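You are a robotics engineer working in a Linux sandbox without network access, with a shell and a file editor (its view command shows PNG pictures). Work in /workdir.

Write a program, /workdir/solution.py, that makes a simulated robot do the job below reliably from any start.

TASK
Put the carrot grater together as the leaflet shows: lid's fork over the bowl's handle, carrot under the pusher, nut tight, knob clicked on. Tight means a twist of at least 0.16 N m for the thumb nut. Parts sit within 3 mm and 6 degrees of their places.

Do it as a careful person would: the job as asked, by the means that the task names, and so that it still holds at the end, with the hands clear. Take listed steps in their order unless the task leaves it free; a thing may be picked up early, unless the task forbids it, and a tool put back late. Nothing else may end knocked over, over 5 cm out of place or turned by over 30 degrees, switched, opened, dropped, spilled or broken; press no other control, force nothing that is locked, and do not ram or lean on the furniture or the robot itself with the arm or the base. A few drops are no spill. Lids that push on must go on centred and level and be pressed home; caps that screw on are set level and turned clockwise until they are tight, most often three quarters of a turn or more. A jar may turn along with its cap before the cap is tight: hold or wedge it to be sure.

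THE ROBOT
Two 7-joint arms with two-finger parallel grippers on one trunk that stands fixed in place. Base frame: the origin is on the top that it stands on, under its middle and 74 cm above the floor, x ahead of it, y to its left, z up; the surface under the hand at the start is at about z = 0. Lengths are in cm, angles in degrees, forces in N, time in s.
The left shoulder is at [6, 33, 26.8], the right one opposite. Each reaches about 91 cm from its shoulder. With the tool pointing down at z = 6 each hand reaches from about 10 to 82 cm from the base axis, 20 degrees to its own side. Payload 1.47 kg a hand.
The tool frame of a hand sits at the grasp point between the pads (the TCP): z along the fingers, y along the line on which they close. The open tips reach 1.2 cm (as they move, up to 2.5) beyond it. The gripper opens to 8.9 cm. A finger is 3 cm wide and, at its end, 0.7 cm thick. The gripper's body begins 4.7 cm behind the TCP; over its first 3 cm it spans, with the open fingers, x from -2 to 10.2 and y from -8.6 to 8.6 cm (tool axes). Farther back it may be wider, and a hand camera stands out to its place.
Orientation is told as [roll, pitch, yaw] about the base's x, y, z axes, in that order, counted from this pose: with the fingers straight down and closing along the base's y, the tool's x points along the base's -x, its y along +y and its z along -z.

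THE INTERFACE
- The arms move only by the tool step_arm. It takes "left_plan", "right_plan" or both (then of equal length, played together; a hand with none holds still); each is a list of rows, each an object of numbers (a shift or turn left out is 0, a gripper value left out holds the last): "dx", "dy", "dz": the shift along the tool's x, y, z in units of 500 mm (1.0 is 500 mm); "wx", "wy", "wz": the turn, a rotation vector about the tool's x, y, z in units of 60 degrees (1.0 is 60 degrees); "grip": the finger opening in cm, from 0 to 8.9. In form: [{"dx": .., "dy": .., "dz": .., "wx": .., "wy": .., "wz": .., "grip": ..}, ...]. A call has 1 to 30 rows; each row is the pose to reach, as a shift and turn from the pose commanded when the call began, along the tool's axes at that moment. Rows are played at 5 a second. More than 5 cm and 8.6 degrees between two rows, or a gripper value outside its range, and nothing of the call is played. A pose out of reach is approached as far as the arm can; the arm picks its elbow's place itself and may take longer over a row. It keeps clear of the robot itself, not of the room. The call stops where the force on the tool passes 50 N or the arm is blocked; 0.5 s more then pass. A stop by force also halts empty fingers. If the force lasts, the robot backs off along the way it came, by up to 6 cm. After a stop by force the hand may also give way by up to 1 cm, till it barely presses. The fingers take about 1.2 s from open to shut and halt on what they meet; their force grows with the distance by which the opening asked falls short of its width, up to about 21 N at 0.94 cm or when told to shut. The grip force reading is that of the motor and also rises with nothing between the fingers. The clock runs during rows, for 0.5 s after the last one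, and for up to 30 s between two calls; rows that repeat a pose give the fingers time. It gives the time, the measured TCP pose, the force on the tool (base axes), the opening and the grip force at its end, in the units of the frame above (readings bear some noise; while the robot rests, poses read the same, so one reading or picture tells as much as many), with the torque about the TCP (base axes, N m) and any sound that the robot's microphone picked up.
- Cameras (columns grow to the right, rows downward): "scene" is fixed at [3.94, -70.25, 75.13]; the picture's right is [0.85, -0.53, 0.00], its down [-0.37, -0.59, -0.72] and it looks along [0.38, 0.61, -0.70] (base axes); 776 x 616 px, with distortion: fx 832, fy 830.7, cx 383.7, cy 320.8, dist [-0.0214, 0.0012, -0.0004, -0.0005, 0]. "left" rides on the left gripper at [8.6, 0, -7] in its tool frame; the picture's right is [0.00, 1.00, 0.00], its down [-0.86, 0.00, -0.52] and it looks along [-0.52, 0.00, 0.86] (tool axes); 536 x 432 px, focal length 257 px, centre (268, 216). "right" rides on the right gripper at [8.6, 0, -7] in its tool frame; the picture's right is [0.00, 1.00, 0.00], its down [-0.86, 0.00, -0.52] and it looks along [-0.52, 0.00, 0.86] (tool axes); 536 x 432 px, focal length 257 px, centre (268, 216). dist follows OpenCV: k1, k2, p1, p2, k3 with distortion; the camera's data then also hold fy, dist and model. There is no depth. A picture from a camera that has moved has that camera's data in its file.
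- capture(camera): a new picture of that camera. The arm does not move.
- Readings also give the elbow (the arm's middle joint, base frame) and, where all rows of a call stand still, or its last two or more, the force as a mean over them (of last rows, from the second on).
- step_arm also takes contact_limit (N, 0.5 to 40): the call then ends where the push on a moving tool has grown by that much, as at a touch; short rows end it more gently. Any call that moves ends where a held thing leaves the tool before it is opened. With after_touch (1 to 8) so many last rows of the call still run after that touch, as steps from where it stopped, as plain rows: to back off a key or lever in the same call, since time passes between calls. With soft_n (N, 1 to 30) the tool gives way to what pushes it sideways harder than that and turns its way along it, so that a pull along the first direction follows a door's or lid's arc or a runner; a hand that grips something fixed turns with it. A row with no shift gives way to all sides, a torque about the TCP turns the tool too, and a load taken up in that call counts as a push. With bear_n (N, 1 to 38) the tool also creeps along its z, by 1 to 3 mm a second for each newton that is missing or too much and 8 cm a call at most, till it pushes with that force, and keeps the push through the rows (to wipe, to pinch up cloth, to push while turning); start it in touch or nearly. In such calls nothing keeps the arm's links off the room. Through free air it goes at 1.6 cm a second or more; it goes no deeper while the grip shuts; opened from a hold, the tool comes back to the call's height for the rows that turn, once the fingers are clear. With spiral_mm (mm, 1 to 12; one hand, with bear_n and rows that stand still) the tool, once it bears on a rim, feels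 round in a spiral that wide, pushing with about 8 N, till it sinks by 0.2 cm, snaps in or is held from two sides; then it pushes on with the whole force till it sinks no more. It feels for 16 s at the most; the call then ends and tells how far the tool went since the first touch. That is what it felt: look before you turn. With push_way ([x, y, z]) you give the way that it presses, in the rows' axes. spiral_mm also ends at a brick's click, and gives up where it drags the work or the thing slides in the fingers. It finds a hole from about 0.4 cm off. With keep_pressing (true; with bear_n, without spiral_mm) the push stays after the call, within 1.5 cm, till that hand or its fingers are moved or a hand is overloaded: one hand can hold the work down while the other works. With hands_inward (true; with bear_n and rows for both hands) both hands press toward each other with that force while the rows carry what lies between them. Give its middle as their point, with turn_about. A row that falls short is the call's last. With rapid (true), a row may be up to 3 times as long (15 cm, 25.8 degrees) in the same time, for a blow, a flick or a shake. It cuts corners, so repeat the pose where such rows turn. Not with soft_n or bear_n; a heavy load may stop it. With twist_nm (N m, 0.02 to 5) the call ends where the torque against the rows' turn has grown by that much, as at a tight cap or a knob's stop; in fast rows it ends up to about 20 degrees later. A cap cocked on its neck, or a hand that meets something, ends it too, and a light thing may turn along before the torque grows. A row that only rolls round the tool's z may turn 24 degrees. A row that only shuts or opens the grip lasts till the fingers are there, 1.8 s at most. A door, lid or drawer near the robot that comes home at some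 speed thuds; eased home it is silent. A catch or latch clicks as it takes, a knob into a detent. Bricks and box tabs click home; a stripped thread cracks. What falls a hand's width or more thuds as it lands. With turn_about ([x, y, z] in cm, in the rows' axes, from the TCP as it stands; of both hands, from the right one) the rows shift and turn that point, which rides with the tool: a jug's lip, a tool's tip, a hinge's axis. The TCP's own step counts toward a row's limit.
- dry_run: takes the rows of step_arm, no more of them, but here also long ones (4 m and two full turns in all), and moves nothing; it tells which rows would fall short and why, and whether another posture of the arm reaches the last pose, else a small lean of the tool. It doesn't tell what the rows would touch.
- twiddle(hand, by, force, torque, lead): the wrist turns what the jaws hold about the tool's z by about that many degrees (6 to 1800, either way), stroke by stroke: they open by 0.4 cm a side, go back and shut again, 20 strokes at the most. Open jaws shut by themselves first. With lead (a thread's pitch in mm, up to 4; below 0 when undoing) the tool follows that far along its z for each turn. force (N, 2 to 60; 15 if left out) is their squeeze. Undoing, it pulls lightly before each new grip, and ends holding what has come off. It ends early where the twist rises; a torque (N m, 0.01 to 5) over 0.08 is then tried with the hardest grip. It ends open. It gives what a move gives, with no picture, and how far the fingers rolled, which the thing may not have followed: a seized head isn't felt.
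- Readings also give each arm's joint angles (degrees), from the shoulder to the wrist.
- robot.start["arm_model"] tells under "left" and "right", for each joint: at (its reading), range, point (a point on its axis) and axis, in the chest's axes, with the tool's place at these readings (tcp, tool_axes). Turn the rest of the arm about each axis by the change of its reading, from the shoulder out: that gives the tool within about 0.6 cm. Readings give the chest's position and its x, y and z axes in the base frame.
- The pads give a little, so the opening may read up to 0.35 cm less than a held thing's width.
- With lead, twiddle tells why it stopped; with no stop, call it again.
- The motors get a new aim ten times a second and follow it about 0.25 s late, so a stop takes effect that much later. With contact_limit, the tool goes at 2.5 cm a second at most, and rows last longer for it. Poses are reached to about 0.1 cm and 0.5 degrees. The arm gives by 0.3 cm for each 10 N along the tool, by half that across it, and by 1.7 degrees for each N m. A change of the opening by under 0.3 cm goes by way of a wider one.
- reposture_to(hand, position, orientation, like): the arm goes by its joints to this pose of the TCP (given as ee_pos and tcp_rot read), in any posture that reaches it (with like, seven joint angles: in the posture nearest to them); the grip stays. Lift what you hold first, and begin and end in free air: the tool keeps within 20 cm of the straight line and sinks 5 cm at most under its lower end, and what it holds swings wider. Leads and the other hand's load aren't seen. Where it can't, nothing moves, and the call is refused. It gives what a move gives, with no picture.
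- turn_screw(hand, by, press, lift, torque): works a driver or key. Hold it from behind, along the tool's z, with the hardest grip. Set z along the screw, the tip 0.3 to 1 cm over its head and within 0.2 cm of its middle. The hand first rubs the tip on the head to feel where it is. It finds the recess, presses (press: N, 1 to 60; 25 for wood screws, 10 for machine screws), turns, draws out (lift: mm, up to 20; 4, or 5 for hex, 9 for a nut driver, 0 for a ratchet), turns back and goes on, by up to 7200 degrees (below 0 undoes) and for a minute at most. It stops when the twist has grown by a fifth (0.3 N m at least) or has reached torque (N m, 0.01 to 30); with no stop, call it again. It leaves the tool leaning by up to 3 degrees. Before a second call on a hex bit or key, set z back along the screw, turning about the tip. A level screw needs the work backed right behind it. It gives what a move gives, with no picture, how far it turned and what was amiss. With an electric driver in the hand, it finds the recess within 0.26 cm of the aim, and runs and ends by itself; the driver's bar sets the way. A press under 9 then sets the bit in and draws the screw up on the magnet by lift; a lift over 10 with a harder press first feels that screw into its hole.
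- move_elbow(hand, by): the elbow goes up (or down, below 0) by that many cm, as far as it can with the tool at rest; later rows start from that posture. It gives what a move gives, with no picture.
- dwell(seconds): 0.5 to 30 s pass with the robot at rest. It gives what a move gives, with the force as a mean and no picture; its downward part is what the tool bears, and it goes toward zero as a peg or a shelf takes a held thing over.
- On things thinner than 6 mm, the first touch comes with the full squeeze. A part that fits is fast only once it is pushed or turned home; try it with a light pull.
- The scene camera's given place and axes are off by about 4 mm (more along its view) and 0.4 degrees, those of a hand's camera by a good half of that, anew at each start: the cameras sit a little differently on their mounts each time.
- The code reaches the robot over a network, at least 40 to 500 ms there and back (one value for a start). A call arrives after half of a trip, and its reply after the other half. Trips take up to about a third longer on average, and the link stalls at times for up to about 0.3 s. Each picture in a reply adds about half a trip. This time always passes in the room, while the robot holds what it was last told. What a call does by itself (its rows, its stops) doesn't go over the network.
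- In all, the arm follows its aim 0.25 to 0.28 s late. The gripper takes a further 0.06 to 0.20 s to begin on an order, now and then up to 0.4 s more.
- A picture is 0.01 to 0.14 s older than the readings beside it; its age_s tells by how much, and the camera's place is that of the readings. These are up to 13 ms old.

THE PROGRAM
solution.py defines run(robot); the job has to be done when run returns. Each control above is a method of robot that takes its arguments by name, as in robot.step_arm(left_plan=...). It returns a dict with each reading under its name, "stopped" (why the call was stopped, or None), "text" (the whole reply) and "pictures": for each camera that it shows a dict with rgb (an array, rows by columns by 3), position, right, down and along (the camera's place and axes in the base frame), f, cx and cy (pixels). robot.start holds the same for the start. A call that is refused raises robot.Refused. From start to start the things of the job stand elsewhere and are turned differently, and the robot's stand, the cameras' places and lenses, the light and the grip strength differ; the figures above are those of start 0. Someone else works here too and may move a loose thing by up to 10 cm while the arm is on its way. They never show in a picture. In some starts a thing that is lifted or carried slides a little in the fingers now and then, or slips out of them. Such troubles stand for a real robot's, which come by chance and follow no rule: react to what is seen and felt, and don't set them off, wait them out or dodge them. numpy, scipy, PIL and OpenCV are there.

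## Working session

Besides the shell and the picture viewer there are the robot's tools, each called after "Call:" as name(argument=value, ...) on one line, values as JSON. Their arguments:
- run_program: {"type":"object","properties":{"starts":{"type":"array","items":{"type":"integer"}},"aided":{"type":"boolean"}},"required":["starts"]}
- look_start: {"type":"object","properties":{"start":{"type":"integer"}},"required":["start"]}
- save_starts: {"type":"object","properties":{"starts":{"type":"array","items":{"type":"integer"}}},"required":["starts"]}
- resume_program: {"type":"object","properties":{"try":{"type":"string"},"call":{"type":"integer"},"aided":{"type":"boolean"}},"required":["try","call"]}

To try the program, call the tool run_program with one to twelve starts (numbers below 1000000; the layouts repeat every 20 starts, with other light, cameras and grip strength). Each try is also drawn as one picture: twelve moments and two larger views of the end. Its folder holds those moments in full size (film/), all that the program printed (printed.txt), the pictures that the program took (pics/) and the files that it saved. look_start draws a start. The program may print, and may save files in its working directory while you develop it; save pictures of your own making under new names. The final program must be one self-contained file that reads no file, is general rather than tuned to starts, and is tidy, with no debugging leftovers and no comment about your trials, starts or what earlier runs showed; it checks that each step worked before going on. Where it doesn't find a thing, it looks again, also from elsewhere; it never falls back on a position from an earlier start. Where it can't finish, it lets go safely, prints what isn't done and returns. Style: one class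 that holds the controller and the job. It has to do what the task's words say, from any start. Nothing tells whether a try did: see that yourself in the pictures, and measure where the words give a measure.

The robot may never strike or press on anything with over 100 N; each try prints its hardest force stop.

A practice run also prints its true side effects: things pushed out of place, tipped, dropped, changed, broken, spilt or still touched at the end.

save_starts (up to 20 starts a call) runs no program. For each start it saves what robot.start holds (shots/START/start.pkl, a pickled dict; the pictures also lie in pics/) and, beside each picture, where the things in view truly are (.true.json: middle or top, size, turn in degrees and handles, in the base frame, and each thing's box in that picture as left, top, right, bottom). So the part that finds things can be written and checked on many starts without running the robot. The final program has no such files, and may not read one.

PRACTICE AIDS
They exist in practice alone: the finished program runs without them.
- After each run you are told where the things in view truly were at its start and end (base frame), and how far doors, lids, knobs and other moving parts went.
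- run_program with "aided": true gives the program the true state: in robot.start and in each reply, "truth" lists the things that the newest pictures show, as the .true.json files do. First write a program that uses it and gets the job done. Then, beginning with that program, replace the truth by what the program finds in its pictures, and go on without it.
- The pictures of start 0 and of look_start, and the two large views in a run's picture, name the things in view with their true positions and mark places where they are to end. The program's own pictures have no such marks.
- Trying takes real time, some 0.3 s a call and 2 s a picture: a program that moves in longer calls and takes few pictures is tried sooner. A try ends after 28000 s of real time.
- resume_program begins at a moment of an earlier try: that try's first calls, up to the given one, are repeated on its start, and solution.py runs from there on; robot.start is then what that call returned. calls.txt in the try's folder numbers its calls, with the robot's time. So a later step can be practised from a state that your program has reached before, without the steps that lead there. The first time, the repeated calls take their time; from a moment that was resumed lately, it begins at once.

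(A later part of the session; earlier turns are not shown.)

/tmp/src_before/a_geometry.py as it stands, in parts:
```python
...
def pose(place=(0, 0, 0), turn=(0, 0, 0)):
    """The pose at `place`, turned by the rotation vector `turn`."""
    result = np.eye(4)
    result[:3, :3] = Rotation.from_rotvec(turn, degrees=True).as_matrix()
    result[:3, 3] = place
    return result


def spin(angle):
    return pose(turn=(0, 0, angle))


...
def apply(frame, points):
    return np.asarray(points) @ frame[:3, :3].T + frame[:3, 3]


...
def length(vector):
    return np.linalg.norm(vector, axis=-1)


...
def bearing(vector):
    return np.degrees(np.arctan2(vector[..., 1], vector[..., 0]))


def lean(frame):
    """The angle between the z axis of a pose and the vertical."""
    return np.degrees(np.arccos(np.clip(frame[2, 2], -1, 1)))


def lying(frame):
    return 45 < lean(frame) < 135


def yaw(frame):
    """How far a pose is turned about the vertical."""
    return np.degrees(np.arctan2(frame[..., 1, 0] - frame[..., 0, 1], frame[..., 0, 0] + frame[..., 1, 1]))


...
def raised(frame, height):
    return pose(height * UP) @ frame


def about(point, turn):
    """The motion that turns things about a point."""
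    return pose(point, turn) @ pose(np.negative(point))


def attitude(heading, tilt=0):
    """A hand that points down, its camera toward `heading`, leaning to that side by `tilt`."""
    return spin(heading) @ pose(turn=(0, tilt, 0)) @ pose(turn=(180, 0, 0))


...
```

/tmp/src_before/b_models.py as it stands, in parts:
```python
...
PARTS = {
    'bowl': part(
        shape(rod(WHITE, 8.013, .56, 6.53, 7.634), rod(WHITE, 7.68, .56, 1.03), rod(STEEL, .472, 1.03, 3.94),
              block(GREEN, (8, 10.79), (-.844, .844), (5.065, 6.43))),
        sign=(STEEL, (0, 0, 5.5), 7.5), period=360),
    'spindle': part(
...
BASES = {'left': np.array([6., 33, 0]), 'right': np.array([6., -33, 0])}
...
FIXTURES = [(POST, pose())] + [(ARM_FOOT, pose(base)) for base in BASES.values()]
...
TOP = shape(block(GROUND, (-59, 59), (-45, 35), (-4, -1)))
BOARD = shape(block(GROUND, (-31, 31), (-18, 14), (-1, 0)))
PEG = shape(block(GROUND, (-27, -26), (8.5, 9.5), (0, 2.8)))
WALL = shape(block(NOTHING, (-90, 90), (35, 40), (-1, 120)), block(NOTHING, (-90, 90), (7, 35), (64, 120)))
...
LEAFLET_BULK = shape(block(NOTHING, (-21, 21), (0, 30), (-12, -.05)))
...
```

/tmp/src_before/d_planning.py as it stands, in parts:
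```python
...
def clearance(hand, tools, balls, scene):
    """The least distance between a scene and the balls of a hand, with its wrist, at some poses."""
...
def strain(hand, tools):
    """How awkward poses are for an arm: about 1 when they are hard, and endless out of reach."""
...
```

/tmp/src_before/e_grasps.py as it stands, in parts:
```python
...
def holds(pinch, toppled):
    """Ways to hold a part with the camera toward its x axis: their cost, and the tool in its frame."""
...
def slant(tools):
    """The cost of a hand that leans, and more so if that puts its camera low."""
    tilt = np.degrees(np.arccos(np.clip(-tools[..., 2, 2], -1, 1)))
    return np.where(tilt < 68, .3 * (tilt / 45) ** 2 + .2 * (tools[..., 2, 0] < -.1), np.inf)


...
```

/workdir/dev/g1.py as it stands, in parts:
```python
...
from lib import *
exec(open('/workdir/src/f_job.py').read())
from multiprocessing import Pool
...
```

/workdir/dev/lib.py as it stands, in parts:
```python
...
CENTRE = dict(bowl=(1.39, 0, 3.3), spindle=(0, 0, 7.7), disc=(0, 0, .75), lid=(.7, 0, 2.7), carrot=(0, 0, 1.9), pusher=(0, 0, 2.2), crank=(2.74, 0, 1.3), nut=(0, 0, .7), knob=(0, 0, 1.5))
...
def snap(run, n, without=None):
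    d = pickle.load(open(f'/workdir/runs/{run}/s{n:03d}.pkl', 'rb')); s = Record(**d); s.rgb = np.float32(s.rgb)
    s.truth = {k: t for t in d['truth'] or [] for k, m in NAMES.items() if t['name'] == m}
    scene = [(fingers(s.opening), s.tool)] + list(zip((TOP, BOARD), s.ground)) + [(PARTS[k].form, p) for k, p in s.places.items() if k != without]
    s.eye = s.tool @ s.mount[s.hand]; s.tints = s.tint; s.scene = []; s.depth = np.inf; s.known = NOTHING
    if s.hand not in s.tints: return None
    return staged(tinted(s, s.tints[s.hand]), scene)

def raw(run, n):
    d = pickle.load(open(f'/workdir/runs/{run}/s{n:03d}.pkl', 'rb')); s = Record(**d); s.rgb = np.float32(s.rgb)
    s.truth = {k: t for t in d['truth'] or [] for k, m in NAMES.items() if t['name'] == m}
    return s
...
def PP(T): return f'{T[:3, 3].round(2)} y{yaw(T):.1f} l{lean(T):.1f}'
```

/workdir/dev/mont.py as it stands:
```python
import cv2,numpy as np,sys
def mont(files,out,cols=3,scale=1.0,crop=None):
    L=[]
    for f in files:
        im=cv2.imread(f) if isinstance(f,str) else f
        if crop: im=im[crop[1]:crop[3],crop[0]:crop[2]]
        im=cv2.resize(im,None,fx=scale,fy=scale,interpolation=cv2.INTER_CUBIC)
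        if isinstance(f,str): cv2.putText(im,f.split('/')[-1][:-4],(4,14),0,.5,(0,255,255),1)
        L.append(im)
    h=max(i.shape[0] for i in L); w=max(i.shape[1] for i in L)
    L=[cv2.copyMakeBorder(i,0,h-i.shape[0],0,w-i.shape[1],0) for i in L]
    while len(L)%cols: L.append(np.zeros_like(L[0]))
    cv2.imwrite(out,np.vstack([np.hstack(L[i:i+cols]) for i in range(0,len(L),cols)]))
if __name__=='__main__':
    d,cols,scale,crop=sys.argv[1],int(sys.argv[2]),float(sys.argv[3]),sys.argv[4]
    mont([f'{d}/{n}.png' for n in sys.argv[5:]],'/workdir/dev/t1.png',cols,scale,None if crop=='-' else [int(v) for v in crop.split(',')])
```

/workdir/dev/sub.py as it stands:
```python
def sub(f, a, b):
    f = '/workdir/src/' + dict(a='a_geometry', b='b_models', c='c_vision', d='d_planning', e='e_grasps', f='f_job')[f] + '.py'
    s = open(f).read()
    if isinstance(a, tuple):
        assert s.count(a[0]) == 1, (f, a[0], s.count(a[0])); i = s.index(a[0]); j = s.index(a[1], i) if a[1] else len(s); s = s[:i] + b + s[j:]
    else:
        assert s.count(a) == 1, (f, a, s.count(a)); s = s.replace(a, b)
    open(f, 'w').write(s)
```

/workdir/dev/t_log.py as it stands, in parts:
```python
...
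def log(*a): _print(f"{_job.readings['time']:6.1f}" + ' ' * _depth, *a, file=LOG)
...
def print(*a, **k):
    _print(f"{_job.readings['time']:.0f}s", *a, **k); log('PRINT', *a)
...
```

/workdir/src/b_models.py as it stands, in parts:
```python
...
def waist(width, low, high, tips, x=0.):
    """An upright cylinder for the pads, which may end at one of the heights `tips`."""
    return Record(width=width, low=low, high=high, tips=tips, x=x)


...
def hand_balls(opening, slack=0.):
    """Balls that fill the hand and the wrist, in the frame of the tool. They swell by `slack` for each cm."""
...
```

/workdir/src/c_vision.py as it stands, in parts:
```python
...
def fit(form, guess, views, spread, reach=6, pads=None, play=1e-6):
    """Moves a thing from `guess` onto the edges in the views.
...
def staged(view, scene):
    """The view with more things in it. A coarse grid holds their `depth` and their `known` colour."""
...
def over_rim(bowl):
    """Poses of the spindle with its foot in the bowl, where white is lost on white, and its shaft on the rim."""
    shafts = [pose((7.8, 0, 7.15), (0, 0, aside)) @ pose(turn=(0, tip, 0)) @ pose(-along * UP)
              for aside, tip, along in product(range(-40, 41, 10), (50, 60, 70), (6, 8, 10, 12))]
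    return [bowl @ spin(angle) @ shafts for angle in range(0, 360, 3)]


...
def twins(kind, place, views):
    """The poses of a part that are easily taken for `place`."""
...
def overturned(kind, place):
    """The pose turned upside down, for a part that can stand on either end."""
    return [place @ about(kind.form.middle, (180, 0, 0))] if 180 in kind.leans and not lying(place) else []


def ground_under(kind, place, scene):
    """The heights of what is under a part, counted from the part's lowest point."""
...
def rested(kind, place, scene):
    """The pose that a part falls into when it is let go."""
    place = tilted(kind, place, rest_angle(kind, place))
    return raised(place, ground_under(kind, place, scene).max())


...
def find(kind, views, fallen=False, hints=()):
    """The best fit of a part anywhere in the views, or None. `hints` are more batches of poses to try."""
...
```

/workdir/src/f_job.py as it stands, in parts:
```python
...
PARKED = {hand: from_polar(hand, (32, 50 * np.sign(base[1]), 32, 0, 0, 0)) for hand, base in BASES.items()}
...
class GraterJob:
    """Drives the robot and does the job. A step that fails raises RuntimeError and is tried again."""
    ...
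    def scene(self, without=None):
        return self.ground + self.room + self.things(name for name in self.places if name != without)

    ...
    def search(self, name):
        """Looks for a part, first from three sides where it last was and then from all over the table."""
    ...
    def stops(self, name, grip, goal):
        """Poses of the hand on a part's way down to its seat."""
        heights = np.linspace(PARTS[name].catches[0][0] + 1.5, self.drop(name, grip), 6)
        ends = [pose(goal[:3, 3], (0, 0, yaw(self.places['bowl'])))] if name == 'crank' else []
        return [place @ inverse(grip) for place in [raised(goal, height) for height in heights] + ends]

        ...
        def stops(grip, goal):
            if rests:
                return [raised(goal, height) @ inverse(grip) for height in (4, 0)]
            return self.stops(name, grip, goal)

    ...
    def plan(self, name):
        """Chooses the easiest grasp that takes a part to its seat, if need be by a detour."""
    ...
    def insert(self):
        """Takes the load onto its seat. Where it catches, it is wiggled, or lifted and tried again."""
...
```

```bash
cd /workdir && cat > dev/fall2.py <<'EOF'
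import sys,re,glob; sys.path.insert(0,'/workdir/dev')
from lib import *
from multiprocessing import Pool
def cases():
    out=[]
    for f in sorted(glob.glob('/workdir/runs/0[3-9]*_start*/log.txt')):
        run=f.split('/')[3]
        if int(run[:3])<33: continue
        L=open(f).read().split('\n'); cur=None; ns=[]
        for l in L:
            m=re.search(r'> search (\w+)',l)
            if m: cur=m.group(1); ns=[]; continue
            if cur:
                m=re.search(r'#(\d+)',l)
                if m: ns.append(int(m.group(1)))
                elif 'locate' in l or 'search =' in l:
                    if len(ns)>1 and cur!='bowl': out.append((run,cur,tuple(ns)))
                    cur=None
    return out
def one(c):
    run,name,ns=c; k=PARTS[name]
    try: V=[snap(run,n,name) for n in ns]
    except Exception as e: return None
    t=next((v.truth[name] for v in V if name in v.truth),None)
    if t is None: return None
    t0=time.time()
    V=[staged(v,list(zip([f for f,_ in FIXTURES]+[PEG,WALL,LEAFLET_BULK],v.room))) for v in V]
    r=find(k,V,True,over_rim(V[0].places['bowl']) if name=='spindle' else ())
    if r is None: return f'{run} {name} {ns} NONE TRUE {t["centre"]} {t["tilt"]}'
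    e=length(apply(r.pose,CENTRE[name])-t['centre']); dl=lean(r.pose)-t['tilt']
    if name=='nut': dl=min(abs(dl),abs(180-lean(r.pose)-t['tilt']))
    bad=e>.6 or abs(dl)>5 or r.score<.7
    return f"{'BAD' if bad else 'ok '} {run} {name} {','.join(map(str,ns))} err {e:.1f} lean {lean(r.pose):.0f} true {t['tilt']} at {t['centre']} s{r.support:.2f} sc{r.score:.2f} {time.time()-t0:.0f}s"
if __name__=='__main__':
    C=[c for c in cases() if len(sys.argv)<2 or c[1] in sys.argv[1:]]
    with Pool(2) as p:
        for o in p.imap(one,C):
            if o: print(o,flush=True)
EOF
export OMP_NUM_THREADS=1 OPENBLAS_NUM_THREADS=1; time python3 dev/fall2.py > /tmp/fall2.txt; grep -c ok /tmp/fall2.txt; grep -v "^ok" /tmp/fall2.txt; grep "^ok" /tmp/fall2.txt | grep -v "true 0 " | cut -c5-
```

```text
Still running in the background as job /tmp/bash_jobs.1000/23356a41704f (pid 10507).
```

```bash
cat /tmp/fall2.txt
```

```text
ok  037_start63 spindle 19,20,21 err 0.1 lean 0 true 0 at [51.4, 31.1, 7.7] s0.57 sc0.94 21s
BAD 037_start63 pusher 55,56,57 err 16.7 lean 90 true 0 at [55.6, 24.6, 2.2] s0.18 sc0.37 9s
ok  037_start64 disc 25,26,27 err 0.1 lean 7 true 7 at [24.0, -29.3, 1.6] s0.79 sc1.24 6s
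ok  037_start66 disc 27,28,29 err 0.1 lean 0 true 0 at [41.7, -29.1, 1.8] s0.74 sc1.20 4s
ok  037_start67 carrot 43,44,45 err 0.1 lean 0 true 0 at [34.0, 3.2, 2.9] s0.77 sc1.23 4s
ok  037_start67 nut 70,71,72 err 0.0 lean 0 true 0 at [27.1, -29.2, 1.7] s0.64 sc1.07 71s
ok  037_start68 crank 57,58,59 err 0.0 lean 0 true 0 at [25.6, 12.4, 2.3] s0.74 sc1.12 52s
ok  037_start68 crank 66,67,68 err 0.0 lean 0 true 0 at [25.6, 12.4, 2.3] s0.73 sc1.13 43s
ok  037_start68 crank 72,73,74 err 0.1 lean 0 true 0 at [25.6, 12.4, 2.3] s0.78 sc1.18 50s
ok  037_start70 lid 35,36,37 err 0.1 lean 0 true 0 at [30.2, 10.3, 3.7] s0.57 sc0.94 49s
ok  037_start74 pusher 51,52,53 err 0.1 lean 0 true 0 at [46.4, 29.3, 3.2] s0.69 sc1.08 5s
ok  037_start78 disc 30,31,32 err 0.1 lean 0 true 0 at [34.3, -25.3, 1.8] s0.68 sc1.11 4s
ok  037_start78 pusher 55,56,57 err 0.1 lean 83 true 82 at [48.2, 38.0, 1.7] s0.78 sc1.24 35s
ok  038_start80 disc 27,28,29 err 0.1 lean 0 true 0 at [41.5, -21.5, 1.8] s0.80 sc1.24 5s
ok  038_start80 crank 64,65,66 err 0.1 lean 90 true 90 at [26.4, -5.8, 2.0] s0.69 sc1.08 28s
ok  038_start80 crank 67,68,69 err 0.0 lean 90 true 90 at [26.4, -5.8, 2.0] s0.70 sc1.07 48s
ok  038_start80 crank 70,71,72 err 0.0 lean 90 true 90 at [26.4, -5.8, 2.0] s0.68 sc1.05 42s
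ok  038_start80 crank 73,74,75 err 0.1 lean 90 true 90 at [26.4, -5.8, 2.0] s0.68 sc1.06 41s
ok  038_start80 crank 76,77,78 err 0.1 lean 90 true 90 at [26.4, -5.8, 2.0] s0.69 sc1.06 55s
ok  038_start80 crank 79,80,81 err 0.1 lean 90 true 90 at [26.4, -5.8, 2.0] s0.65 sc1.02 60s
ok  038_start80 crank 82,83,84 err 0.1 lean 90 true 90 at [26.4, -5.8, 2.0] s0.70 sc1.07 54s
ok  038_start81 disc 25,26,27 err 0.1 lean 0 true 0 at [32.6, -38.2, 0.8] s0.85 sc1.31 6s
ok  038_start81 disc 31,32,33 err 0.1 lean 5 true 5 at [35.6, -32.8, 1.3] s0.72 sc1.14 7s
ok  038_start81 crank 65,66,67 err 0.1 lean 0 true 0 at [22.6, -2.8, 2.3] s0.52 sc0.89 31s
ok  038_start81 nut 78,79,80 err 0.1 lean 180 true 0 at [30.5, -8.8, 1.7] s0.68 sc1.08 19s
ok  038_start81 nut 81,82,83 err 0.1 lean 0 true 0 at [30.5, -8.8, 1.7] s0.77 sc1.22 12s
ok  038_start82 lid 34,35,36 err 0.2 lean 32 true 32 at [34.5, -1.2, 7.5] s0.67 sc1.07 52s
ok  038_start82 pusher 55,56,57 err 0.5 lean 79 true 82 at [50.9, 21.6, 1.8] s0.67 sc1.09 6s
ok  038_start82 knob 85,86,87 err 0.0 lean 0 true 0 at [25.2, -39.5, 2.5] s0.75 sc1.19 3s
ok  038_start83 spindle 20,21,22 err 0.0 lean 0 true 0 at [45.7, 7.3, 8.7] s0.70 sc1.14 18s
ok  038_start83 disc 33,34,35 err 0.1 lean 31 true 31 at [29.1, -11.0, 5.2] s0.78 sc1.21 6s
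ok  038_start83 disc 38,39,40 err 0.1 lean 32 true 31 at [29.3, -11.0, 5.2] s0.73 sc1.19 8s
ok  038_start83 nut 88,89,90 err 0.0 lean 0 true 0 at [12.1, -21.0, 0.7] s0.58 sc0.97 13s
ok  038_start85 crank 61,62,63 err 0.1 lean 90 true 90 at [24.1, -16.7, 2.0] s0.64 sc0.99 35s
ok  038_start85 crank 64,65,66 err 0.1 lean 90 true 90 at [24.1, -16.7, 2.0] s0.58 sc0.95 47s
ok  038_start85 crank 67,68,69 err 0.1 lean 90 true 90 at [24.1, -16.7, 2.0] s0.57 sc0.95 58s
ok  038_start85 crank 70,71,72 err 0.1 lean 90 true 90 at [24.1, -16.7, 2.0] s0.58 sc0.95 50s
ok  038_start85 crank 73,74,75 err 0.1 lean 90 true 90 at [24.1, -16.7, 2.0] s0.59 sc0.96 74s
ok  038_start85 crank 76,77,78 err 0.1 lean 90 true 90 at [24.1, -16.7, 2.0] s0.58 sc0.95 39s
```

```bash
cd /workdir && cat > /tmp/ed.py <<'EOF'
import sys; sys.path.insert(0,'/workdir/dev')
from sub import sub
sub('c', ('def overturned(kind, place):', 'def ground_under('), '''def either_end(kind, place):
    """The pose, and the same upside down if the part can stand on either end."""
    return [place] + [place @ about(kind.form.middle, (180, 0, 0))] * (180 in kind.leans and not lying(place))


''')
sub('c', '''        fits = [fit(kind.form, twin, views, spread) for twin in twins(kind, place, views) + overturned(kind, place)]
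''', '''        fits = [fit(kind.form, twin, views, spread)
                for end in either_end(kind, place) for twin in twins(kind, end, views)]
''')
EOF
python3 /tmp/ed.py; grep -n overturned src/*
```

```text
(no output)
```

```bash
tail -n +40 /tmp/fall2.txt
```

```text
ok  038_start85 crank 79,80,81 err 0.1 lean 90 true 90 at [24.1, -16.7, 2.0] s0.61 sc0.98 68s
ok  038_start86 disc 26,27,28 err 0.1 lean 0 true 0 at [45.1, -29.5, 1.8] s0.83 sc1.28 6s
ok  038_start86 carrot 46,47,48 err 0.1 lean 88 true 88 at [26.3, -28.1, 2.3] s0.81 sc1.25 4s
ok  038_start86 pusher 60,61,62 err 0.1 lean 89 true 90 at [52.3, 7.2, 2.5] s0.72 sc1.16 12s
ok  038_start86 nut 83,84,85 err 0.1 lean 0 true 0 at [32.2, -23.4, 1.7] s0.75 sc1.16 7s
BAD 038_start87 spindle 20,21 err 11.5 lean 130 true 105 at [48.1, 42.2, 0.8] s0.41 sc0.73 10s
ok  038_start87 spindle 23,24,25 err 0.1 lean 104 true 105 at [48.1, 42.2, 0.8] s0.75 sc1.17 16s
BAD 038_start87 spindle 43,44,45 err 7.8 lean 98 true 0 at [41.5, -18.4, 9.5] s0.23 sc0.30 12s
BAD 038_start87 spindle 50,51,52 err 11.3 lean 98 true 0 at [41.5, -18.4, 9.5] s0.21 sc0.35 14s
ok  038_start89 carrot 43,44,45 err 0.1 lean 0 true 0 at [28.2, -42.5, 2.9] s0.88 sc1.29 3s
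ok  038_start89 crank 63,64,65 err 0.1 lean 91 true 90 at [37.5, -44.1, 2.0] s0.73 sc1.13 36s
ok  038_start89 crank 66,67,68 err 0.1 lean 90 true 90 at [37.5, -44.1, 2.0] s0.68 sc1.06 42s
ok  038_start89 crank 69,70,71 err 0.1 lean 90 true 90 at [37.5, -44.1, 2.0] s0.66 sc1.04 49s
ok  038_start89 crank 72,73,74 err 0.1 lean 90 true 90 at [37.5, -44.1, 2.0] s0.66 sc1.05 45s
ok  038_start89 crank 75,76,77 err 0.1 lean 90 true 90 at [37.5, -44.1, 2.0] s0.68 sc1.05 54s
ok  038_start89 crank 78,79,80 err 0.1 lean 90 true 90 at [37.5, -44.1, 2.0] s0.67 sc1.05 47s
ok  038_start89 crank 81,82,83 err 0.1 lean 90 true 90 at [37.5, -44.1, 2.0] s0.66 sc1.05 42s
ok  038_start91 spindle 19,20,21 err 0.1 lean 98 true 98 at [49.2, 42.5, 1.3] s0.81 sc1.26 37s
BAD 038_start91 spindle 25,26,27 err 97.8 lean 48 true 73 at [38.0, 62.3, -70.8] s0.21 sc0.35 56s
ok  038_start95 disc 27,28,29 err 0.0 lean 33 true 33 at [29.6, -10.4, 5.4] s0.71 sc1.14 7s
ok  038_start95 carrot 50,51,52 err 0.1 lean 180 true 180 at [17.2, -7.2, 1.9] s0.85 sc1.27 4s
BAD 038_start95 crank 73,74,75 err 0.3 lean 165 true 90 at [22.4, -19.8, 2.0] s0.58 sc0.95 31s
ok  038_start95 crank 76,77,78 err 0.1 lean 90 true 90 at [22.4, -19.8, 2.0] s0.61 sc1.03 48s
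ok  038_start95 crank 81,82,83 err 0.1 lean 90 true 90 at [22.4, -19.8, 2.0] s0.60 sc1.02 39s
ok  038_start95 crank 84,85,86 err 0.1 lean 89 true 90 at [22.4, -19.8, 2.0] s0.62 sc1.04 55s
ok  038_start95 crank 87,88,89 err 0.0 lean 89 true 90 at [22.4, -19.8, 2.0] s0.62 sc1.03 39s
ok  038_start95 crank 90,91,92 err 0.1 lean 90 true 90 at [22.4, -19.8, 2.0] s0.63 sc1.04 43s
ok  038_start95 crank 93,94,95 err 0.1 lean 90 true 90 at [22.4, -19.8, 2.0] s0.62 sc1.04 50s
ok  038_start98 carrot 42,43,44 err 0.1 lean 0 true 0 at [43.5, 5.1, 9.9] s0.92 sc1.37 6s
ok  038_start98 pusher 55,56,57 err 0.0 lean 0 true 0 at [39.6, 35.8, 2.2] s0.86 sc1.30 52s
ok  038_start98 nut 75,76,77 err 0.1 lean 0 true 0 at [11.7, -17.1, 0.7] s0.47 sc0.84 23s
ok  038_start98 nut 79,80,81 err 0.0 lean 0 true 0 at [4.6, -13.4, 0.7] s0.52 sc0.92 14s
```

```bash
cd /workdir && export OMP_NUM_THREADS=1 OPENBLAS_NUM_THREADS=1 && cat > dev/g3.py <<'EOF'
import sys; sys.path.insert(0,'/workdir/dev')
from lib import *
exec(open('/workdir/src/f_job.py').read())
from multiprocessing import Pool
def TT(T): return f'{T[:3,3].round(1)} h{yaw(T @ attitude(0)):.0f} t{np.degrees(np.arctan2(-T[2, 0],-T[2,2])):.0f}'
def job(run,n):
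    s=raw(run,n); j=GraterJob.__new__(GraterJob); j.ground=list(zip((TOP,BOARD),s.ground)); j.room=list(zip([f for f,_ in FIXTURES]+[PEG,WALL,LEAFLET_BULK],s.room)); j.places=dict(s.places)
    j.aim=dict(PARKED); j.spoilt=[]; j.clues={}; j.park=lambda h:0; j.reaches=lambda h,*p:all(p); j.built=s.built
    return j
def first(run,name):
    import re
    L=open(f'/workdir/runs/{run}/log.txt').read(); return int(re.search(r'#(\d+)',L[L.index('> install '+name):]).group(1))
def put(j,name,turn,xy=None):
    k=PARTS[name]; p=pose(np.r_[j.places[name][:2,3] if xy is None else xy,5])@turn@pose(-k.form.middle)
    for _ in range(2): p=raised(p,ground_under(k,p,j.ground).max())
    j.places[name]=p
def chain_(j,n):
    o=f'{n} {PP(j.places[n])}:'
    for _ in range(3):
        t0=time.time()
        try: p=j.plan(n)
        except RuntimeError: o+=f' NONE ({time.time()-t0:.0f}s)'; break
        o+=f' | {p.hand[0]} w{p.pinch.width} s{p.opening-p.pinch.width:.1f} {TT(p.tool)} > {TT(p.stops[-1])} c{p.cost:.1f} ({time.time()-t0:.0f}s)'
        if not p.detour: break
        j.places[n]=rested(p.kind,p.goal,j.ground)
    return o
def one(a):
    run,name,h,side=a
    j=job(run,first(run,name))
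    put(j,name,spin(h)@(pose(turn=(0,4.4,0))@pose(turn=(90*side,0,0)) if name=='crank' else pose(turn=(0,90,0))))
    return run+' '+chain_(j,name)
if __name__=='__main__':
    rng=np.random.default_rng(0)
    A=[(run,name,rng.uniform(0,360),rng.choice([-1,1])) for name in sys.argv[1].split(',') for run in sys.argv[2:]]
    with Pool(2) as p:
        for o in p.imap(one,A): print(o,flush=True)
EOF
timeout 560 python3 dev/g3.py crank,nut 037_start{61,63,64,66,67,68,70,72}
```

```text
037_start61 crank [26.57 -9.15  2.17] y-135.1 l90.0: | r w0.67 s2.0 [ 20.7 -11.7   3.8] h139 t0 > [ 38.5 -18.2   4.9] h-41 t-55 c2.7 (11s) | r w2.38 s2.2 [ 35.1 -22.9   3.8] h60 t0 > [39.2  3.  17.3] h-76 t0 c1.0 (1s)
037_start63 crank [ 10.46 -12.82   1.22] y19.2 l90.0: | r w0.67 s2.0 [15.4 -8.6  2.9] h105 t0 > [26.4 17.8  4.9] h165 t-55 c3.1 (10s) | l w2.38 s2.2 [24.5 12.3  3.8] h-116 t-0 > [39.2 -1.8 17.4] h75 t-0 c0.9 (1s)
037_start64 crank [19.2  -3.35  2.15] y10.3 l90.0: | r w0.67 s1.2 [24.7  0.   3.8] h96 t0 > [ 34.1 -21.3   4.9] h96 t-55 c3.3 (10s) | r w2.38 s2.2 [ 28.3 -21.5   3.7] h25 t0 > [39.2  3.1 17.3] h-75 t0 c0.9 (1s)
037_start66 crank [ 12.36 -18.02   1.11] y-35.8 l90.0: NONE (31s)
037_start67 crank [ 19.72 -25.5    1.14] y-146.0 l90.0: NONE (30s)
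037_start68 crank [ 16.44 -27.92   1.15] y-168.7 l90.0: NONE (30s)
037_start70 crank [ 24.09 -38.81   2.19] y-19.0 l90.0: | r w0.67 s2.0 [ 30.5 -38.6   3.8] h67 t0 > [33.9  7.3  4.9] h127 t-55 c2.4 (9s) | r w2.38 s2.2 [28.9  4.2  3.7] h56 t0 > [ 39.2 -16.9  17.4] h-75 t0 c0.8 (1s)
037_start72 crank [  8.15 -19.56   1.17] y-3.4 l90.0: NONE (22s)
037_start61 nut [ 16.74 -22.19   1.29] y-51.3 l90.0: | l w2.48 s2.2 [ 17.8 -23.6   3. ] h-51 t-0 > [ 36.2 -18.1   4. ] h9 t-55 c4.7 (13s) | r w2.48 s2.2 [ 37.  -18.    3.8] h9 t-0 > [39.2  3.  19.3] h45 t-0 c0.8 (1s)
037_start63 nut [ 33.86 -17.14   2.31] y-97.3 l90.0: | r w2.48 s2.2 [ 33.6 -18.9   4.4] h-97 t-0 > [24.9 10.9  4.3] h83 t-55 c3.1 (13s) | l w2.48 s2.2 [25.  12.   3.8] h-22 t-0 > [39.2 -2.  19.4] h-45 t-0 c0.9 (1s)
037_start64 nut [11.87 -6.97  1.24] y63.2 l90.0: | r w2.48 s1.2 [12.7 -5.4  3.3] h63 t-0 > [ 25.6 -12.9   4.2] h123 t-55 c3.4 (14s) | r w2.48 s2.2 [ 25.  -12.    3.7] h18 t0 > [39.2  3.1 19.3] h45 t-0 c0.9 (1s)
037_start66 nut [ 32.78 -24.02   2.23] y-165.1 l90.0: | l w2.48 s2.2 [ 31.1 -24.5   3.9] h-165 t-0 > [33.3 11.8  4. ] h15 t-55 c3.6 (13s) | l w2.48 s2.2 [34.  12.   3.7] h-15 t-0 > [39.2 -6.9 19.3] h-45 t0 c1.0 (1s)
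037_start67 nut [ 24.12 -24.15   2.26] y107.9 l90.0: | r w2.48 s2.0 [ 23.6 -22.5   4.3] h108 t-0 > [32.9  2.7  4.2] h18 t-55 c3.1 (12s) | r w2.48 s2.2 [34.   3.   3.7] h33 t0 > [ 39.2 -16.8  19.3] h30 t0 c0.8 (1s)
037_start68 nut [ 46.   -14.13   2.27] y10.2 l90.0: NONE (34s)
037_start70 nut [ 25.49 -16.32   2.28] y44.7 l90.0: NONE (34s)
037_start72 nut [ 28.69 -19.38   2.29] y-127.0 l90.0: | l w2.48 s2.2 [ 27.6 -20.8   4. ] h-127 t-0 > [25.5 12.6  4.1] h-127 t-55 c3.4 (10s) | l w2.48 s2.2 [25.  12.   3.8] h-22 t-0 > [39.4 -1.7 19.3] h-45 t0 c0.9 (1s)
```

```bash
cd /workdir && export OMP_NUM_THREADS=1 OPENBLAS_NUM_THREADS=1 && cat > /tmp/ed.py <<'EOF'
import sys; sys.path.insert(0,'/workdir/dev')
from sub import sub
sub('b', '''period=45, leans={90: 35, 180: 90}, pinches=(waist(2.48, 0, 1.4, (.25,)),),
        seat=''', '''period=45, leans={90: 35, 180: 90},
        pinches=(waist(2.48, 0, 1.4, (.25, -.5)),), seat=''')
EOF
python3 /tmp/ed.py; cat > /tmp/t.py <<'EOF'
import sys; sys.path.insert(0,'/workdir/dev')
from g3 import *
rng=np.random.default_rng(0)
A=[(run,name,rng.uniform(0,360),rng.choice([-1,1])) for name in ('crank','nut') for run in ['037_start%d'%s for s in (61,63,64,66,67,68,70,72)]]
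for i in (3,4,5,7,13,14):
    run,name,h,side=A[i]; j=job(run,first(run,name)); k=PARTS[name]
    put(j,name,spin(h)@(pose(turn=(0,4.4,0))@pose(turn=(90*side,0,0)) if name=='crank' else pose(turn=(0,90,0))))
    start=j.places[name]; print(run,name,PP(start),{n:p[:2,3].round(0).tolist() for n,p in j.places.items() if n in('bowl','nut','knob')})
    pinch=k.pinches[-1]; others=j.scene(name)[2:]
    for cost,hold in holds(pinch,True):
        g=pose((pinch.x,0,0),(0,0,bearing(start[2,:2])+180*(hold[0,2]>0)))@hold; t=start@g
        if not np.isfinite(slant(t)): continue
        cg=clearance('right',t,hand_balls(pinch.width+1.2),j.ground+[(k.form,start)])
        if cg>.1: print('   ',TT(t),f'c{cost:.1f} ground {cg:.2f}',[(h,round(float(strain(h,t)),1),round(clearance(h,t,hand_balls(pinch.width+1.2),others),1)) for h in BASES])
EOF
python3 /tmp/t.py
```

```text
037_start66 crank [ 12.36 -18.02   1.11] y-35.8 l90.0 {'bowl': [39.0, -7.0], 'knob': [21.0, -7.0], 'nut': [32.0, -24.0]}
    [ 15.9 -23.4   2.7] h-121 t0 c0.3 ground 0.16 [('left', 2.6, np.float64(-2.5)), ('right', inf, np.float64(-5.8))]
    [ 15.9 -23.4   2.7] h59 t-0 c0.3 ground 0.17 [('left', 3.4, np.float64(0.7)), ('right', inf, np.float64(-5.8))]
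037_start67 crank [ 19.72 -25.5    1.14] y-146.0 l90.0 {'bowl': [39.0, -17.0], 'knob': [19.0, -45.0], 'nut': [24.0, -23.0]}
    [ 13.4 -26.9   2.8] h128 t0 c0.3 ground 0.17 [('left', 4.9, np.float64(-2.9)), ('right', inf, np.float64(-5.7))]
    [ 13.4 -26.9   2.8] h-52 t-0 c0.3 ground 0.17 [('left', 4.0, np.float64(-2.9)), ('right', inf, np.float64(-5.7))]
037_start68 crank [ 16.44 -27.92   1.15] y-168.7 l90.0 {'bowl': [34.0, 3.0], 'knob': [23.0, -13.0], 'nut': [47.0, -14.0]}
    [ 10.1 -26.8   2.8] h106 t0 c0.3 ground 0.17 [('left', inf, np.float64(-4.8)), ('right', inf, np.float64(-5.7))]
    [ 10.1 -26.8   2.8] h-74 t-0 c0.3 ground 0.17 [('left', 4.7, np.float64(-4.8)), ('right', inf, np.float64(-5.7))]
037_start72 crank [  8.15 -19.56   1.17] y-3.4 l90.0 {'bowl': [39.0, -2.0], 'knob': [24.0, -25.0], 'nut': [28.0, -20.0]}
    [ 14.  -22.3   2.8] h-89 t0 c0.3 ground 0.17 [('left', 2.6, np.float64(0.5)), ('right', inf, np.float64(-5.7))]
    [ 14.  -22.3   2.8] h91 t-0 c0.3 ground 0.17 [('left', inf, np.float64(1.2)), ('right', inf, np.float64(-5.7))]
037_start68 nut [ 46.   -14.13   2.27] y10.2 l90.0 {'bowl': [34.0, 3.0], 'knob': [23.0, -13.0], 'nut': [46.0, -14.0]}
    [ 45.3 -14.3   3.9] h10 t-50 c0.4 ground 0.28 [('left', 0.9, np.float64(1.9)), ('right', 1.5, np.float64(1.9))]
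    [ 45.3 -14.3   4.3] h10 t-50 c0.5 ground 0.68 [('left', 0.9, np.float64(2.1)), ('right', 1.5, np.float64(2.1))]
    [ 46.1 -14.1   3.9] h10 t-35 c0.3 ground 0.19 [('left', 0.6, np.float64(3.7)), ('right', 1.5, np.float64(3.7))]
    [ 46.1 -14.1   4.3] h10 t-35 c0.3 ground 0.59 [('left', 0.6, np.float64(3.9)), ('right', 1.5, np.float64(3.9))]
    [ 46.1 -14.1   4.7] h10 t-35 c0.5 ground 0.71 [('left', 0.6, np.float64(4.0)), ('right', 1.5, np.float64(4.0))]
    [ 45.3 -14.3   3.9] h10 t-35 c0.4 ground 0.19 [('left', 0.6, np.float64(3.0)), ('right', 1.5, np.float64(3.0))]
    [ 45.3 -14.3   4.3] h10 t-35 c0.7 ground 0.59 [('left', 0.6, np.float64(3.2)), ('right', 1.5, np.float64(3.2))]
    [ 46.8 -14.    3.8] h10 t-20 c0.3 ground 0.12 [('left', 0.5, np.float64(3.0)), ('right', 1.1, np.float64(3.0))]
    [ 46.8 -14.    4.2] h10 t-20 c0.3 ground 0.52 [('left', 0.5, np.float64(3.2)), ('right', 1.1, np.float64(3.2))]
    [ 46.8 -14.    4.6] h10 t-20 c0.3 ground 0.70 [('left', 0.5, np.float64(3.4)), ('right', 1.0, np.float64(3.4))]
    [ 46.1 -14.1   3.8] h10 t-20 c0.3 ground 0.12 [('left', 0.5, np.float64(3.7)), ('right', 1.1, np.float64(3.7))]
    [ 46.1 -14.1   4.2] h10 t-20 c0.3 ground 0.52 [('left', 0.5, np.float64(3.9)), ('right', 1.1, np.float64(3.9))]
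    [ 46.1 -14.1   4.6] h10 t-20 c0.6 ground 0.73 [('left', 0.5, np.float64(4.1)), ('right', 1.0, np.float64(4.1))]
    [ 47.7 -13.8   4. ] h10 t-0 c0.4 ground 0.55 [('left', 0.7, np.float64(-1.7)), ('right', 0.0, np.float64(-1.7))]
    [ 47.7 -13.8   4.4] h10 t-0 c0.4 ground 0.70 [('left', 0.7, np.float64(-1.5)), ('right', 0.0, np.float64(-1.5))]
    [ 47. -14.   4.] h10 t-0 c0.3 ground 0.55 [('left', 0.7, np.float64(-1.1)), ('right', 0.0, np.float64(-1.1))]
    [ 47.  -14.    4.4] h10 t-0 c0.3 ground 0.70 [('left', 0.7, np.float64(-0.9)), ('right', 0.0, np.float64(-0.9))]
    [ 48.5 -13.7   3.8] h10 t20 c0.4 ground 0.23 [('left', 1.1, np.float64(-4.5)), ('right', 0.2, np.float64(-4.5))]
    [ 47.7 -13.8   3.8] h10 t20 c0.3 ground 0.12 [('left', 1.1, np.float64(-4.4)), ('right', 0.2, np.float64(-4.4))]
    [ 47.7 -13.8   4.2] h10 t20 c0.3 ground 0.52 [('left', 1.1, np.float64(-4.4)), ('right', 0.2, np.float64(-4.4))]
    [ 48.1 -13.7   3.9] h10 t35 c0.9 ground 0.19 [('left', inf, np.float64(-4.6)), ('right', 0.6, np.float64(-4.6))]
    [ 48.3 -13.7   4. ] h10 t45 c1.1 ground 0.38 [('left', inf, np.float64(-7.0)), ('right', 0.8, np.float64(-7.0))]
    [ 48.4 -13.7   3.7] h-170 t-55 c0.5 ground 0.19 [('left', inf, np.float64(-8.6)), ('right', inf, np.float64(-8.6))]
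    [ 48.4 -13.7   4.1] h-170 t-55 c0.7 ground 0.59 [('left', inf, np.float64(-8.5)), ('right', inf, np.float64(-8.5))]
    [ 48.3 -13.7   4. ] h-170 t-45 c0.6 ground 0.38 [('left', inf, np.float64(-7.0)), ('right', inf, np.float64(-7.0))]
    [ 48.1 -13.7   3.9] h-170 t-35 c0.4 ground 0.19 [('left', inf, np.float64(-3.5)), ('right', inf, np.float64(-3.5))]
    [ 48.5 -13.7   3.8] h-170 t-20 c0.4 ground 0.23 [('left', 1.8, np.float64(-1.1)), ('right', inf, np.float64(-1.1))]
    [ 47.7 -13.8   3.8] h-170 t-20 c0.3 ground 0.12 [('left', 1.8, np.float64(-0.5)), ('right', inf, np.float64(-0.5))]
    [ 47.7 -13.8   4.2] h-170 t-20 c0.3 ground 0.52 [('left', 1.7, np.float64(-0.3)), ('right', inf, np.float64(-0.3))]
    [ 47.7 -13.8   4. ] h-170 t-0 c0.4 ground 0.55 [('left', 1.1, np.float64(2.6)), ('right', inf, np.float64(2.6))]
    [ 47.7 -13.8   4.4] h-170 t-0 c0.4 ground 0.70 [('left', 1.1, np.float64(2.8)), ('right', inf, np.float64(2.8))]
    [ 47. -14.   4.] h-170 t-0 c0.3 ground 0.55 [('left', 1.1, np.float64(3.2)), ('right', inf, np.float64(3.2))]
    [ 47.  -14.    4.4] h-170 t-0 c0.3 ground 0.70 [('left', 1.1, np.float64(3.4)), ('right', inf, np.float64(3.4))]
    [ 46.8 -14.    3.8] h-170 t20 c0.3 ground 0.12 [('left', 0.5, np.float64(3.0)), ('right', inf, np.float64(3.0))]
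    [ 46.8 -14.    4.2] h-170 t20 c0.3 ground 0.52 [('left', 0.5, np.float64(3.2)), ('right', inf, np.float64(3.2))]
    [ 46.8 -14.    4.6] h-170 t20 c0.3 ground 0.70 [('left', 0.5, np.float64(3.4)), ('right', inf, np.float64(3.4))]
    [ 46.1 -14.1   3.8] h-170 t20 c0.3 ground 0.12 [('left', 0.5, np.float64(3.7)), ('right', inf, np.float64(3.7))]
    [ 46.1 -14.1   4.2] h-170 t20 c0.3 ground 0.52 [('left', 0.5, np.float64(3.9)), ('right', inf, np.float64(3.9))]
    [ 46.1 -14.1   4.6] h-170 t20 c0.6 ground 0.73 [('left', 0.5, np.float64(4.1)), ('right', inf, np.float64(4.1))]
    [ 46.1 -14.1   3.9] h-170 t35 c0.8 ground 0.19 [('left', 0.3, np.float64(3.3)), ('right', inf, np.float64(3.3))]
    [ 46.1 -14.1   4.3] h-170 t35 c0.8 ground 0.59 [('left', 0.3, np.float64(3.4)), ('right', inf, np.float64(3.4))]
    [ 46.1 -14.1   4.7] h-170 t35 c1.0 ground 0.71 [('left', 0.3, np.float64(2.9)), ('right', inf, np.float64(2.9))]
    [ 45.3 -14.3   3.9] h-170 t35 c0.9 ground 0.19 [('left', 0.3, np.float64(2.6)), ('right', inf, np.float64(2.6))]
    [ 45.3 -14.3   4.3] h-170 t35 c1.2 ground 0.59 [('left', 0.3, np.float64(2.8)), ('right', inf, np.float64(2.8))]
037_start70 nut [ 25.49 -16.32   2.28] y44.7 l90.0 {'bowl': [39.0, -17.0], 'knob': [15.0, -40.0], 'nut': [25.0, -16.0]}
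    [ 25.  -16.8   3.9] h45 t-50 c0.4 ground 0.28 [('left', 2.0, np.float64(-7.6)), ('right', inf, np.float64(-7.6))]
    [ 25.  -16.8   4.3] h45 t-50 c0.5 ground 0.68 [('left', 2.0, np.float64(-7.6)), ('right', inf, np.float64(-7.6))]
    [ 25.5 -16.3   3.9] h45 t-35 c0.3 ground 0.19 [('left', 1.6, np.float64(-1.9)), ('right', inf, np.float64(-1.9))]
    [ 25.5 -16.3   4.3] h45 t-35 c0.3 ground 0.59 [('left', 1.6, np.float64(-1.9)), ('right', inf, np.float64(-1.9))]
    [ 25.5 -16.3   4.7] h45 t-35 c0.5 ground 0.71 [('left', 1.6, np.float64(-1.9)), ('right', inf, np.float64(-1.9))]
    [ 25.  -16.8   3.9] h45 t-35 c0.4 ground 0.19 [('left', 1.7, np.float64(-2.6)), ('right', inf, np.float64(-2.6))]
    [ 25.  -16.8   4.3] h45 t-35 c0.7 ground 0.59 [('left', 1.7, np.float64(-2.6)), ('right', inf, np.float64(-2.6))]
    [ 26.1 -15.7   3.8] h45 t-20 c0.3 ground 0.12 [('left', 1.1, np.float64(1.7)), ('right', inf, np.float64(-2.3))]
    [ 26.1 -15.7   4.2] h45 t-20 c0.3 ground 0.52 [('left', 1.1, np.float64(1.7)), ('right', inf, np.float64(-2.3))]
    [ 26.1 -15.7   4.6] h45 t-20 c0.3 ground 0.70 [('left', 1.1, np.float64(1.8)), ('right', inf, np.float64(-2.3))]
    [ 25.5 -16.3   3.8] h45 t-20 c0.3 ground 0.12 [('left', 1.2, np.float64(2.4)), ('right', inf, np.float64(-3.1))]
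    [ 25.5 -16.3   4.2] h45 t-20 c0.3 ground 0.52 [('left', 1.2, np.float64(2.4)), ('right', inf, np.float64(-3.1))]
    [ 25.5 -16.3   4.6] h45 t-20 c0.6 ground 0.73 [('left', 1.2, np.float64(2.4)), ('right', inf, np.float64(-3.1))]
    [ 26.7 -15.1   4. ] h45 t-0 c0.4 ground 0.55 [('left', 0.6, np.float64(-0.3)), ('right', 0.0, np.float64(-0.3))]
    [ 26.7 -15.1   4.4] h45 t-0 c0.4 ground 0.70 [('left', 0.6, np.float64(-0.0)), ('right', 0.0, np.float64(-0.0))]
    [ 26.2 -15.6   4. ] h45 t-0 c0.3 ground 0.55 [('left', 0.6, np.float64(0.3)), ('right', 0.0, np.float64(0.3))]
    [ 26.2 -15.6   4.4] h45 t-0 c0.3 ground 0.70 [('left', 0.6, np.float64(0.5)), ('right', 0.0, np.float64(0.5))]
    [ 27.3 -14.6   3.8] h45 t20 c0.4 ground 0.12 [('left', 0.2, np.float64(-1.2)), ('right', 0.0, np.float64(-1.2))]
    [ 26.7 -15.1   3.8] h45 t20 c0.3 ground 0.12 [('left', 0.3, np.float64(-1.2)), ('right', 0.0, np.float64(-1.2))]
    [ 26.7 -15.1   4.2] h45 t20 c0.3 ground 0.52 [('left', 0.3, np.float64(-0.9)), ('right', 0.0, np.float64(-0.9))]
    [ 27.  -14.8   3.9] h45 t35 c0.9 ground 0.19 [('left', 0.2, np.float64(-1.6)), ('right', 0.0, np.float64(-1.6))]
    [ 27.2 -14.6   3.7] h-135 t-55 c0.5 ground 0.19 [('left', 1.2, np.float64(-2.5)), ('right', inf, np.float64(-2.5))]
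    [ 27.2 -14.6   4.1] h-135 t-55 c0.7 ground 0.59 [('left', 1.2, np.float64(-2.1)), ('right', inf, np.float64(-2.1))]
    [ 27.1 -14.7   4. ] h-135 t-45 c0.6 ground 0.38 [('left', 1.0, np.float64(-1.4)), ('right', inf, np.float64(-1.4))]
    [ 27.  -14.8   3.9] h-135 t-35 c0.4 ground 0.19 [('left', 0.7, np.float64(-1.6)), ('right', inf, np.float64(-1.6))]
    [ 27.3 -14.6   3.8] h-135 t-20 c0.4 ground 0.12 [('left', 0.4, np.float64(-1.2)), ('right', inf, np.float64(-1.2))]
    [ 26.7 -15.1   3.8] h-135 t-20 c0.3 ground 0.12 [('left', 0.4, np.float64(-1.2)), ('right', inf, np.float64(-1.2))]
    [ 26.7 -15.1   4.2] h-135 t-20 c0.3 ground 0.52 [('left', 0.4, np.float64(-0.9)), ('right', inf, np.float64(-0.9))]
    [ 26.7 -15.1   4. ] h-135 t-0 c0.4 ground 0.55 [('left', 0.3, np.float64(-0.3)), ('right', inf, np.float64(-0.3))]
    [ 26.7 -15.1   4.4] h-135 t-0 c0.4 ground 0.70 [('left', 0.3, np.float64(-0.0)), ('right', inf, np.float64(-0.0))]
    [ 26.2 -15.6   4. ] h-135 t-0 c0.3 ground 0.55 [('left', 0.4, np.float64(0.3)), ('right', inf, np.float64(0.3))]
    [ 26.2 -15.6   4.4] h-135 t-0 c0.3 ground 0.70 [('left', 0.4, np.float64(0.5)), ('right', inf, np.float64(0.5))]
    [ 26.1 -15.7   3.8] h-135 t20 c0.3 ground 0.12 [('left', 0.5, np.float64(1.7)), ('right', inf, np.float64(-2.3))]
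    [ 26.1 -15.7   4.2] h-135 t20 c0.3 ground 0.52 [('left', 0.5, np.float64(1.7)), ('right', inf, np.float64(-2.3))]
    [ 26.1 -15.7   4.6] h-135 t20 c0.3 ground 0.70 [('left', 0.5, np.float64(1.8)), ('right', inf, np.float64(-2.3))]
    [ 25.5 -16.3   3.8] h-135 t20 c0.3 ground 0.12 [('left', 0.6, np.float64(2.4)), ('right', inf, np.float64(-3.1))]
    [ 25.5 -16.3   4.2] h-135 t20 c0.3 ground 0.52 [('left', 0.6, np.float64(2.4)), ('right', inf, np.float64(-3.1))]
    [ 25.5 -16.3   4.6] h-135 t20 c0.6 ground 0.73 [('left', 0.6, np.float64(2.4)), ('right', inf, np.float64(-3.1))]
    [ 25.5 -16.3   3.9] h-135 t35 c0.8 ground 0.19 [('left', 0.8, np.float64(-1.9)), ('right', inf, np.float64(-1.9))]
    [ 25.5 -16.3   4.3] h-135 t35 c0.8 ground 0.59 [('left', 0.8, np.float64(-1.9)), ('right', inf, np.float64(-1.9))]
    [ 25.5 -16.3   4.7] h-135 t35 c1.0 ground 0.71 [('left', 0.8, np.float64(-1.9)), ('right', inf, np.float64(-1.9))]
    [ 25.  -16.8   3.9] h-135 t35 c0.9 ground 0.19 [('left', 0.9, np.float64(-2.6)), ('right', inf, np.float64(-2.6))]
    [ 25.  -16.8   4.3] h-135 t35 c1.2 ground 0.59 [('left', 0.9, np.float64(-2.6)), ('right', inf, np.float64(-2.6))]
```

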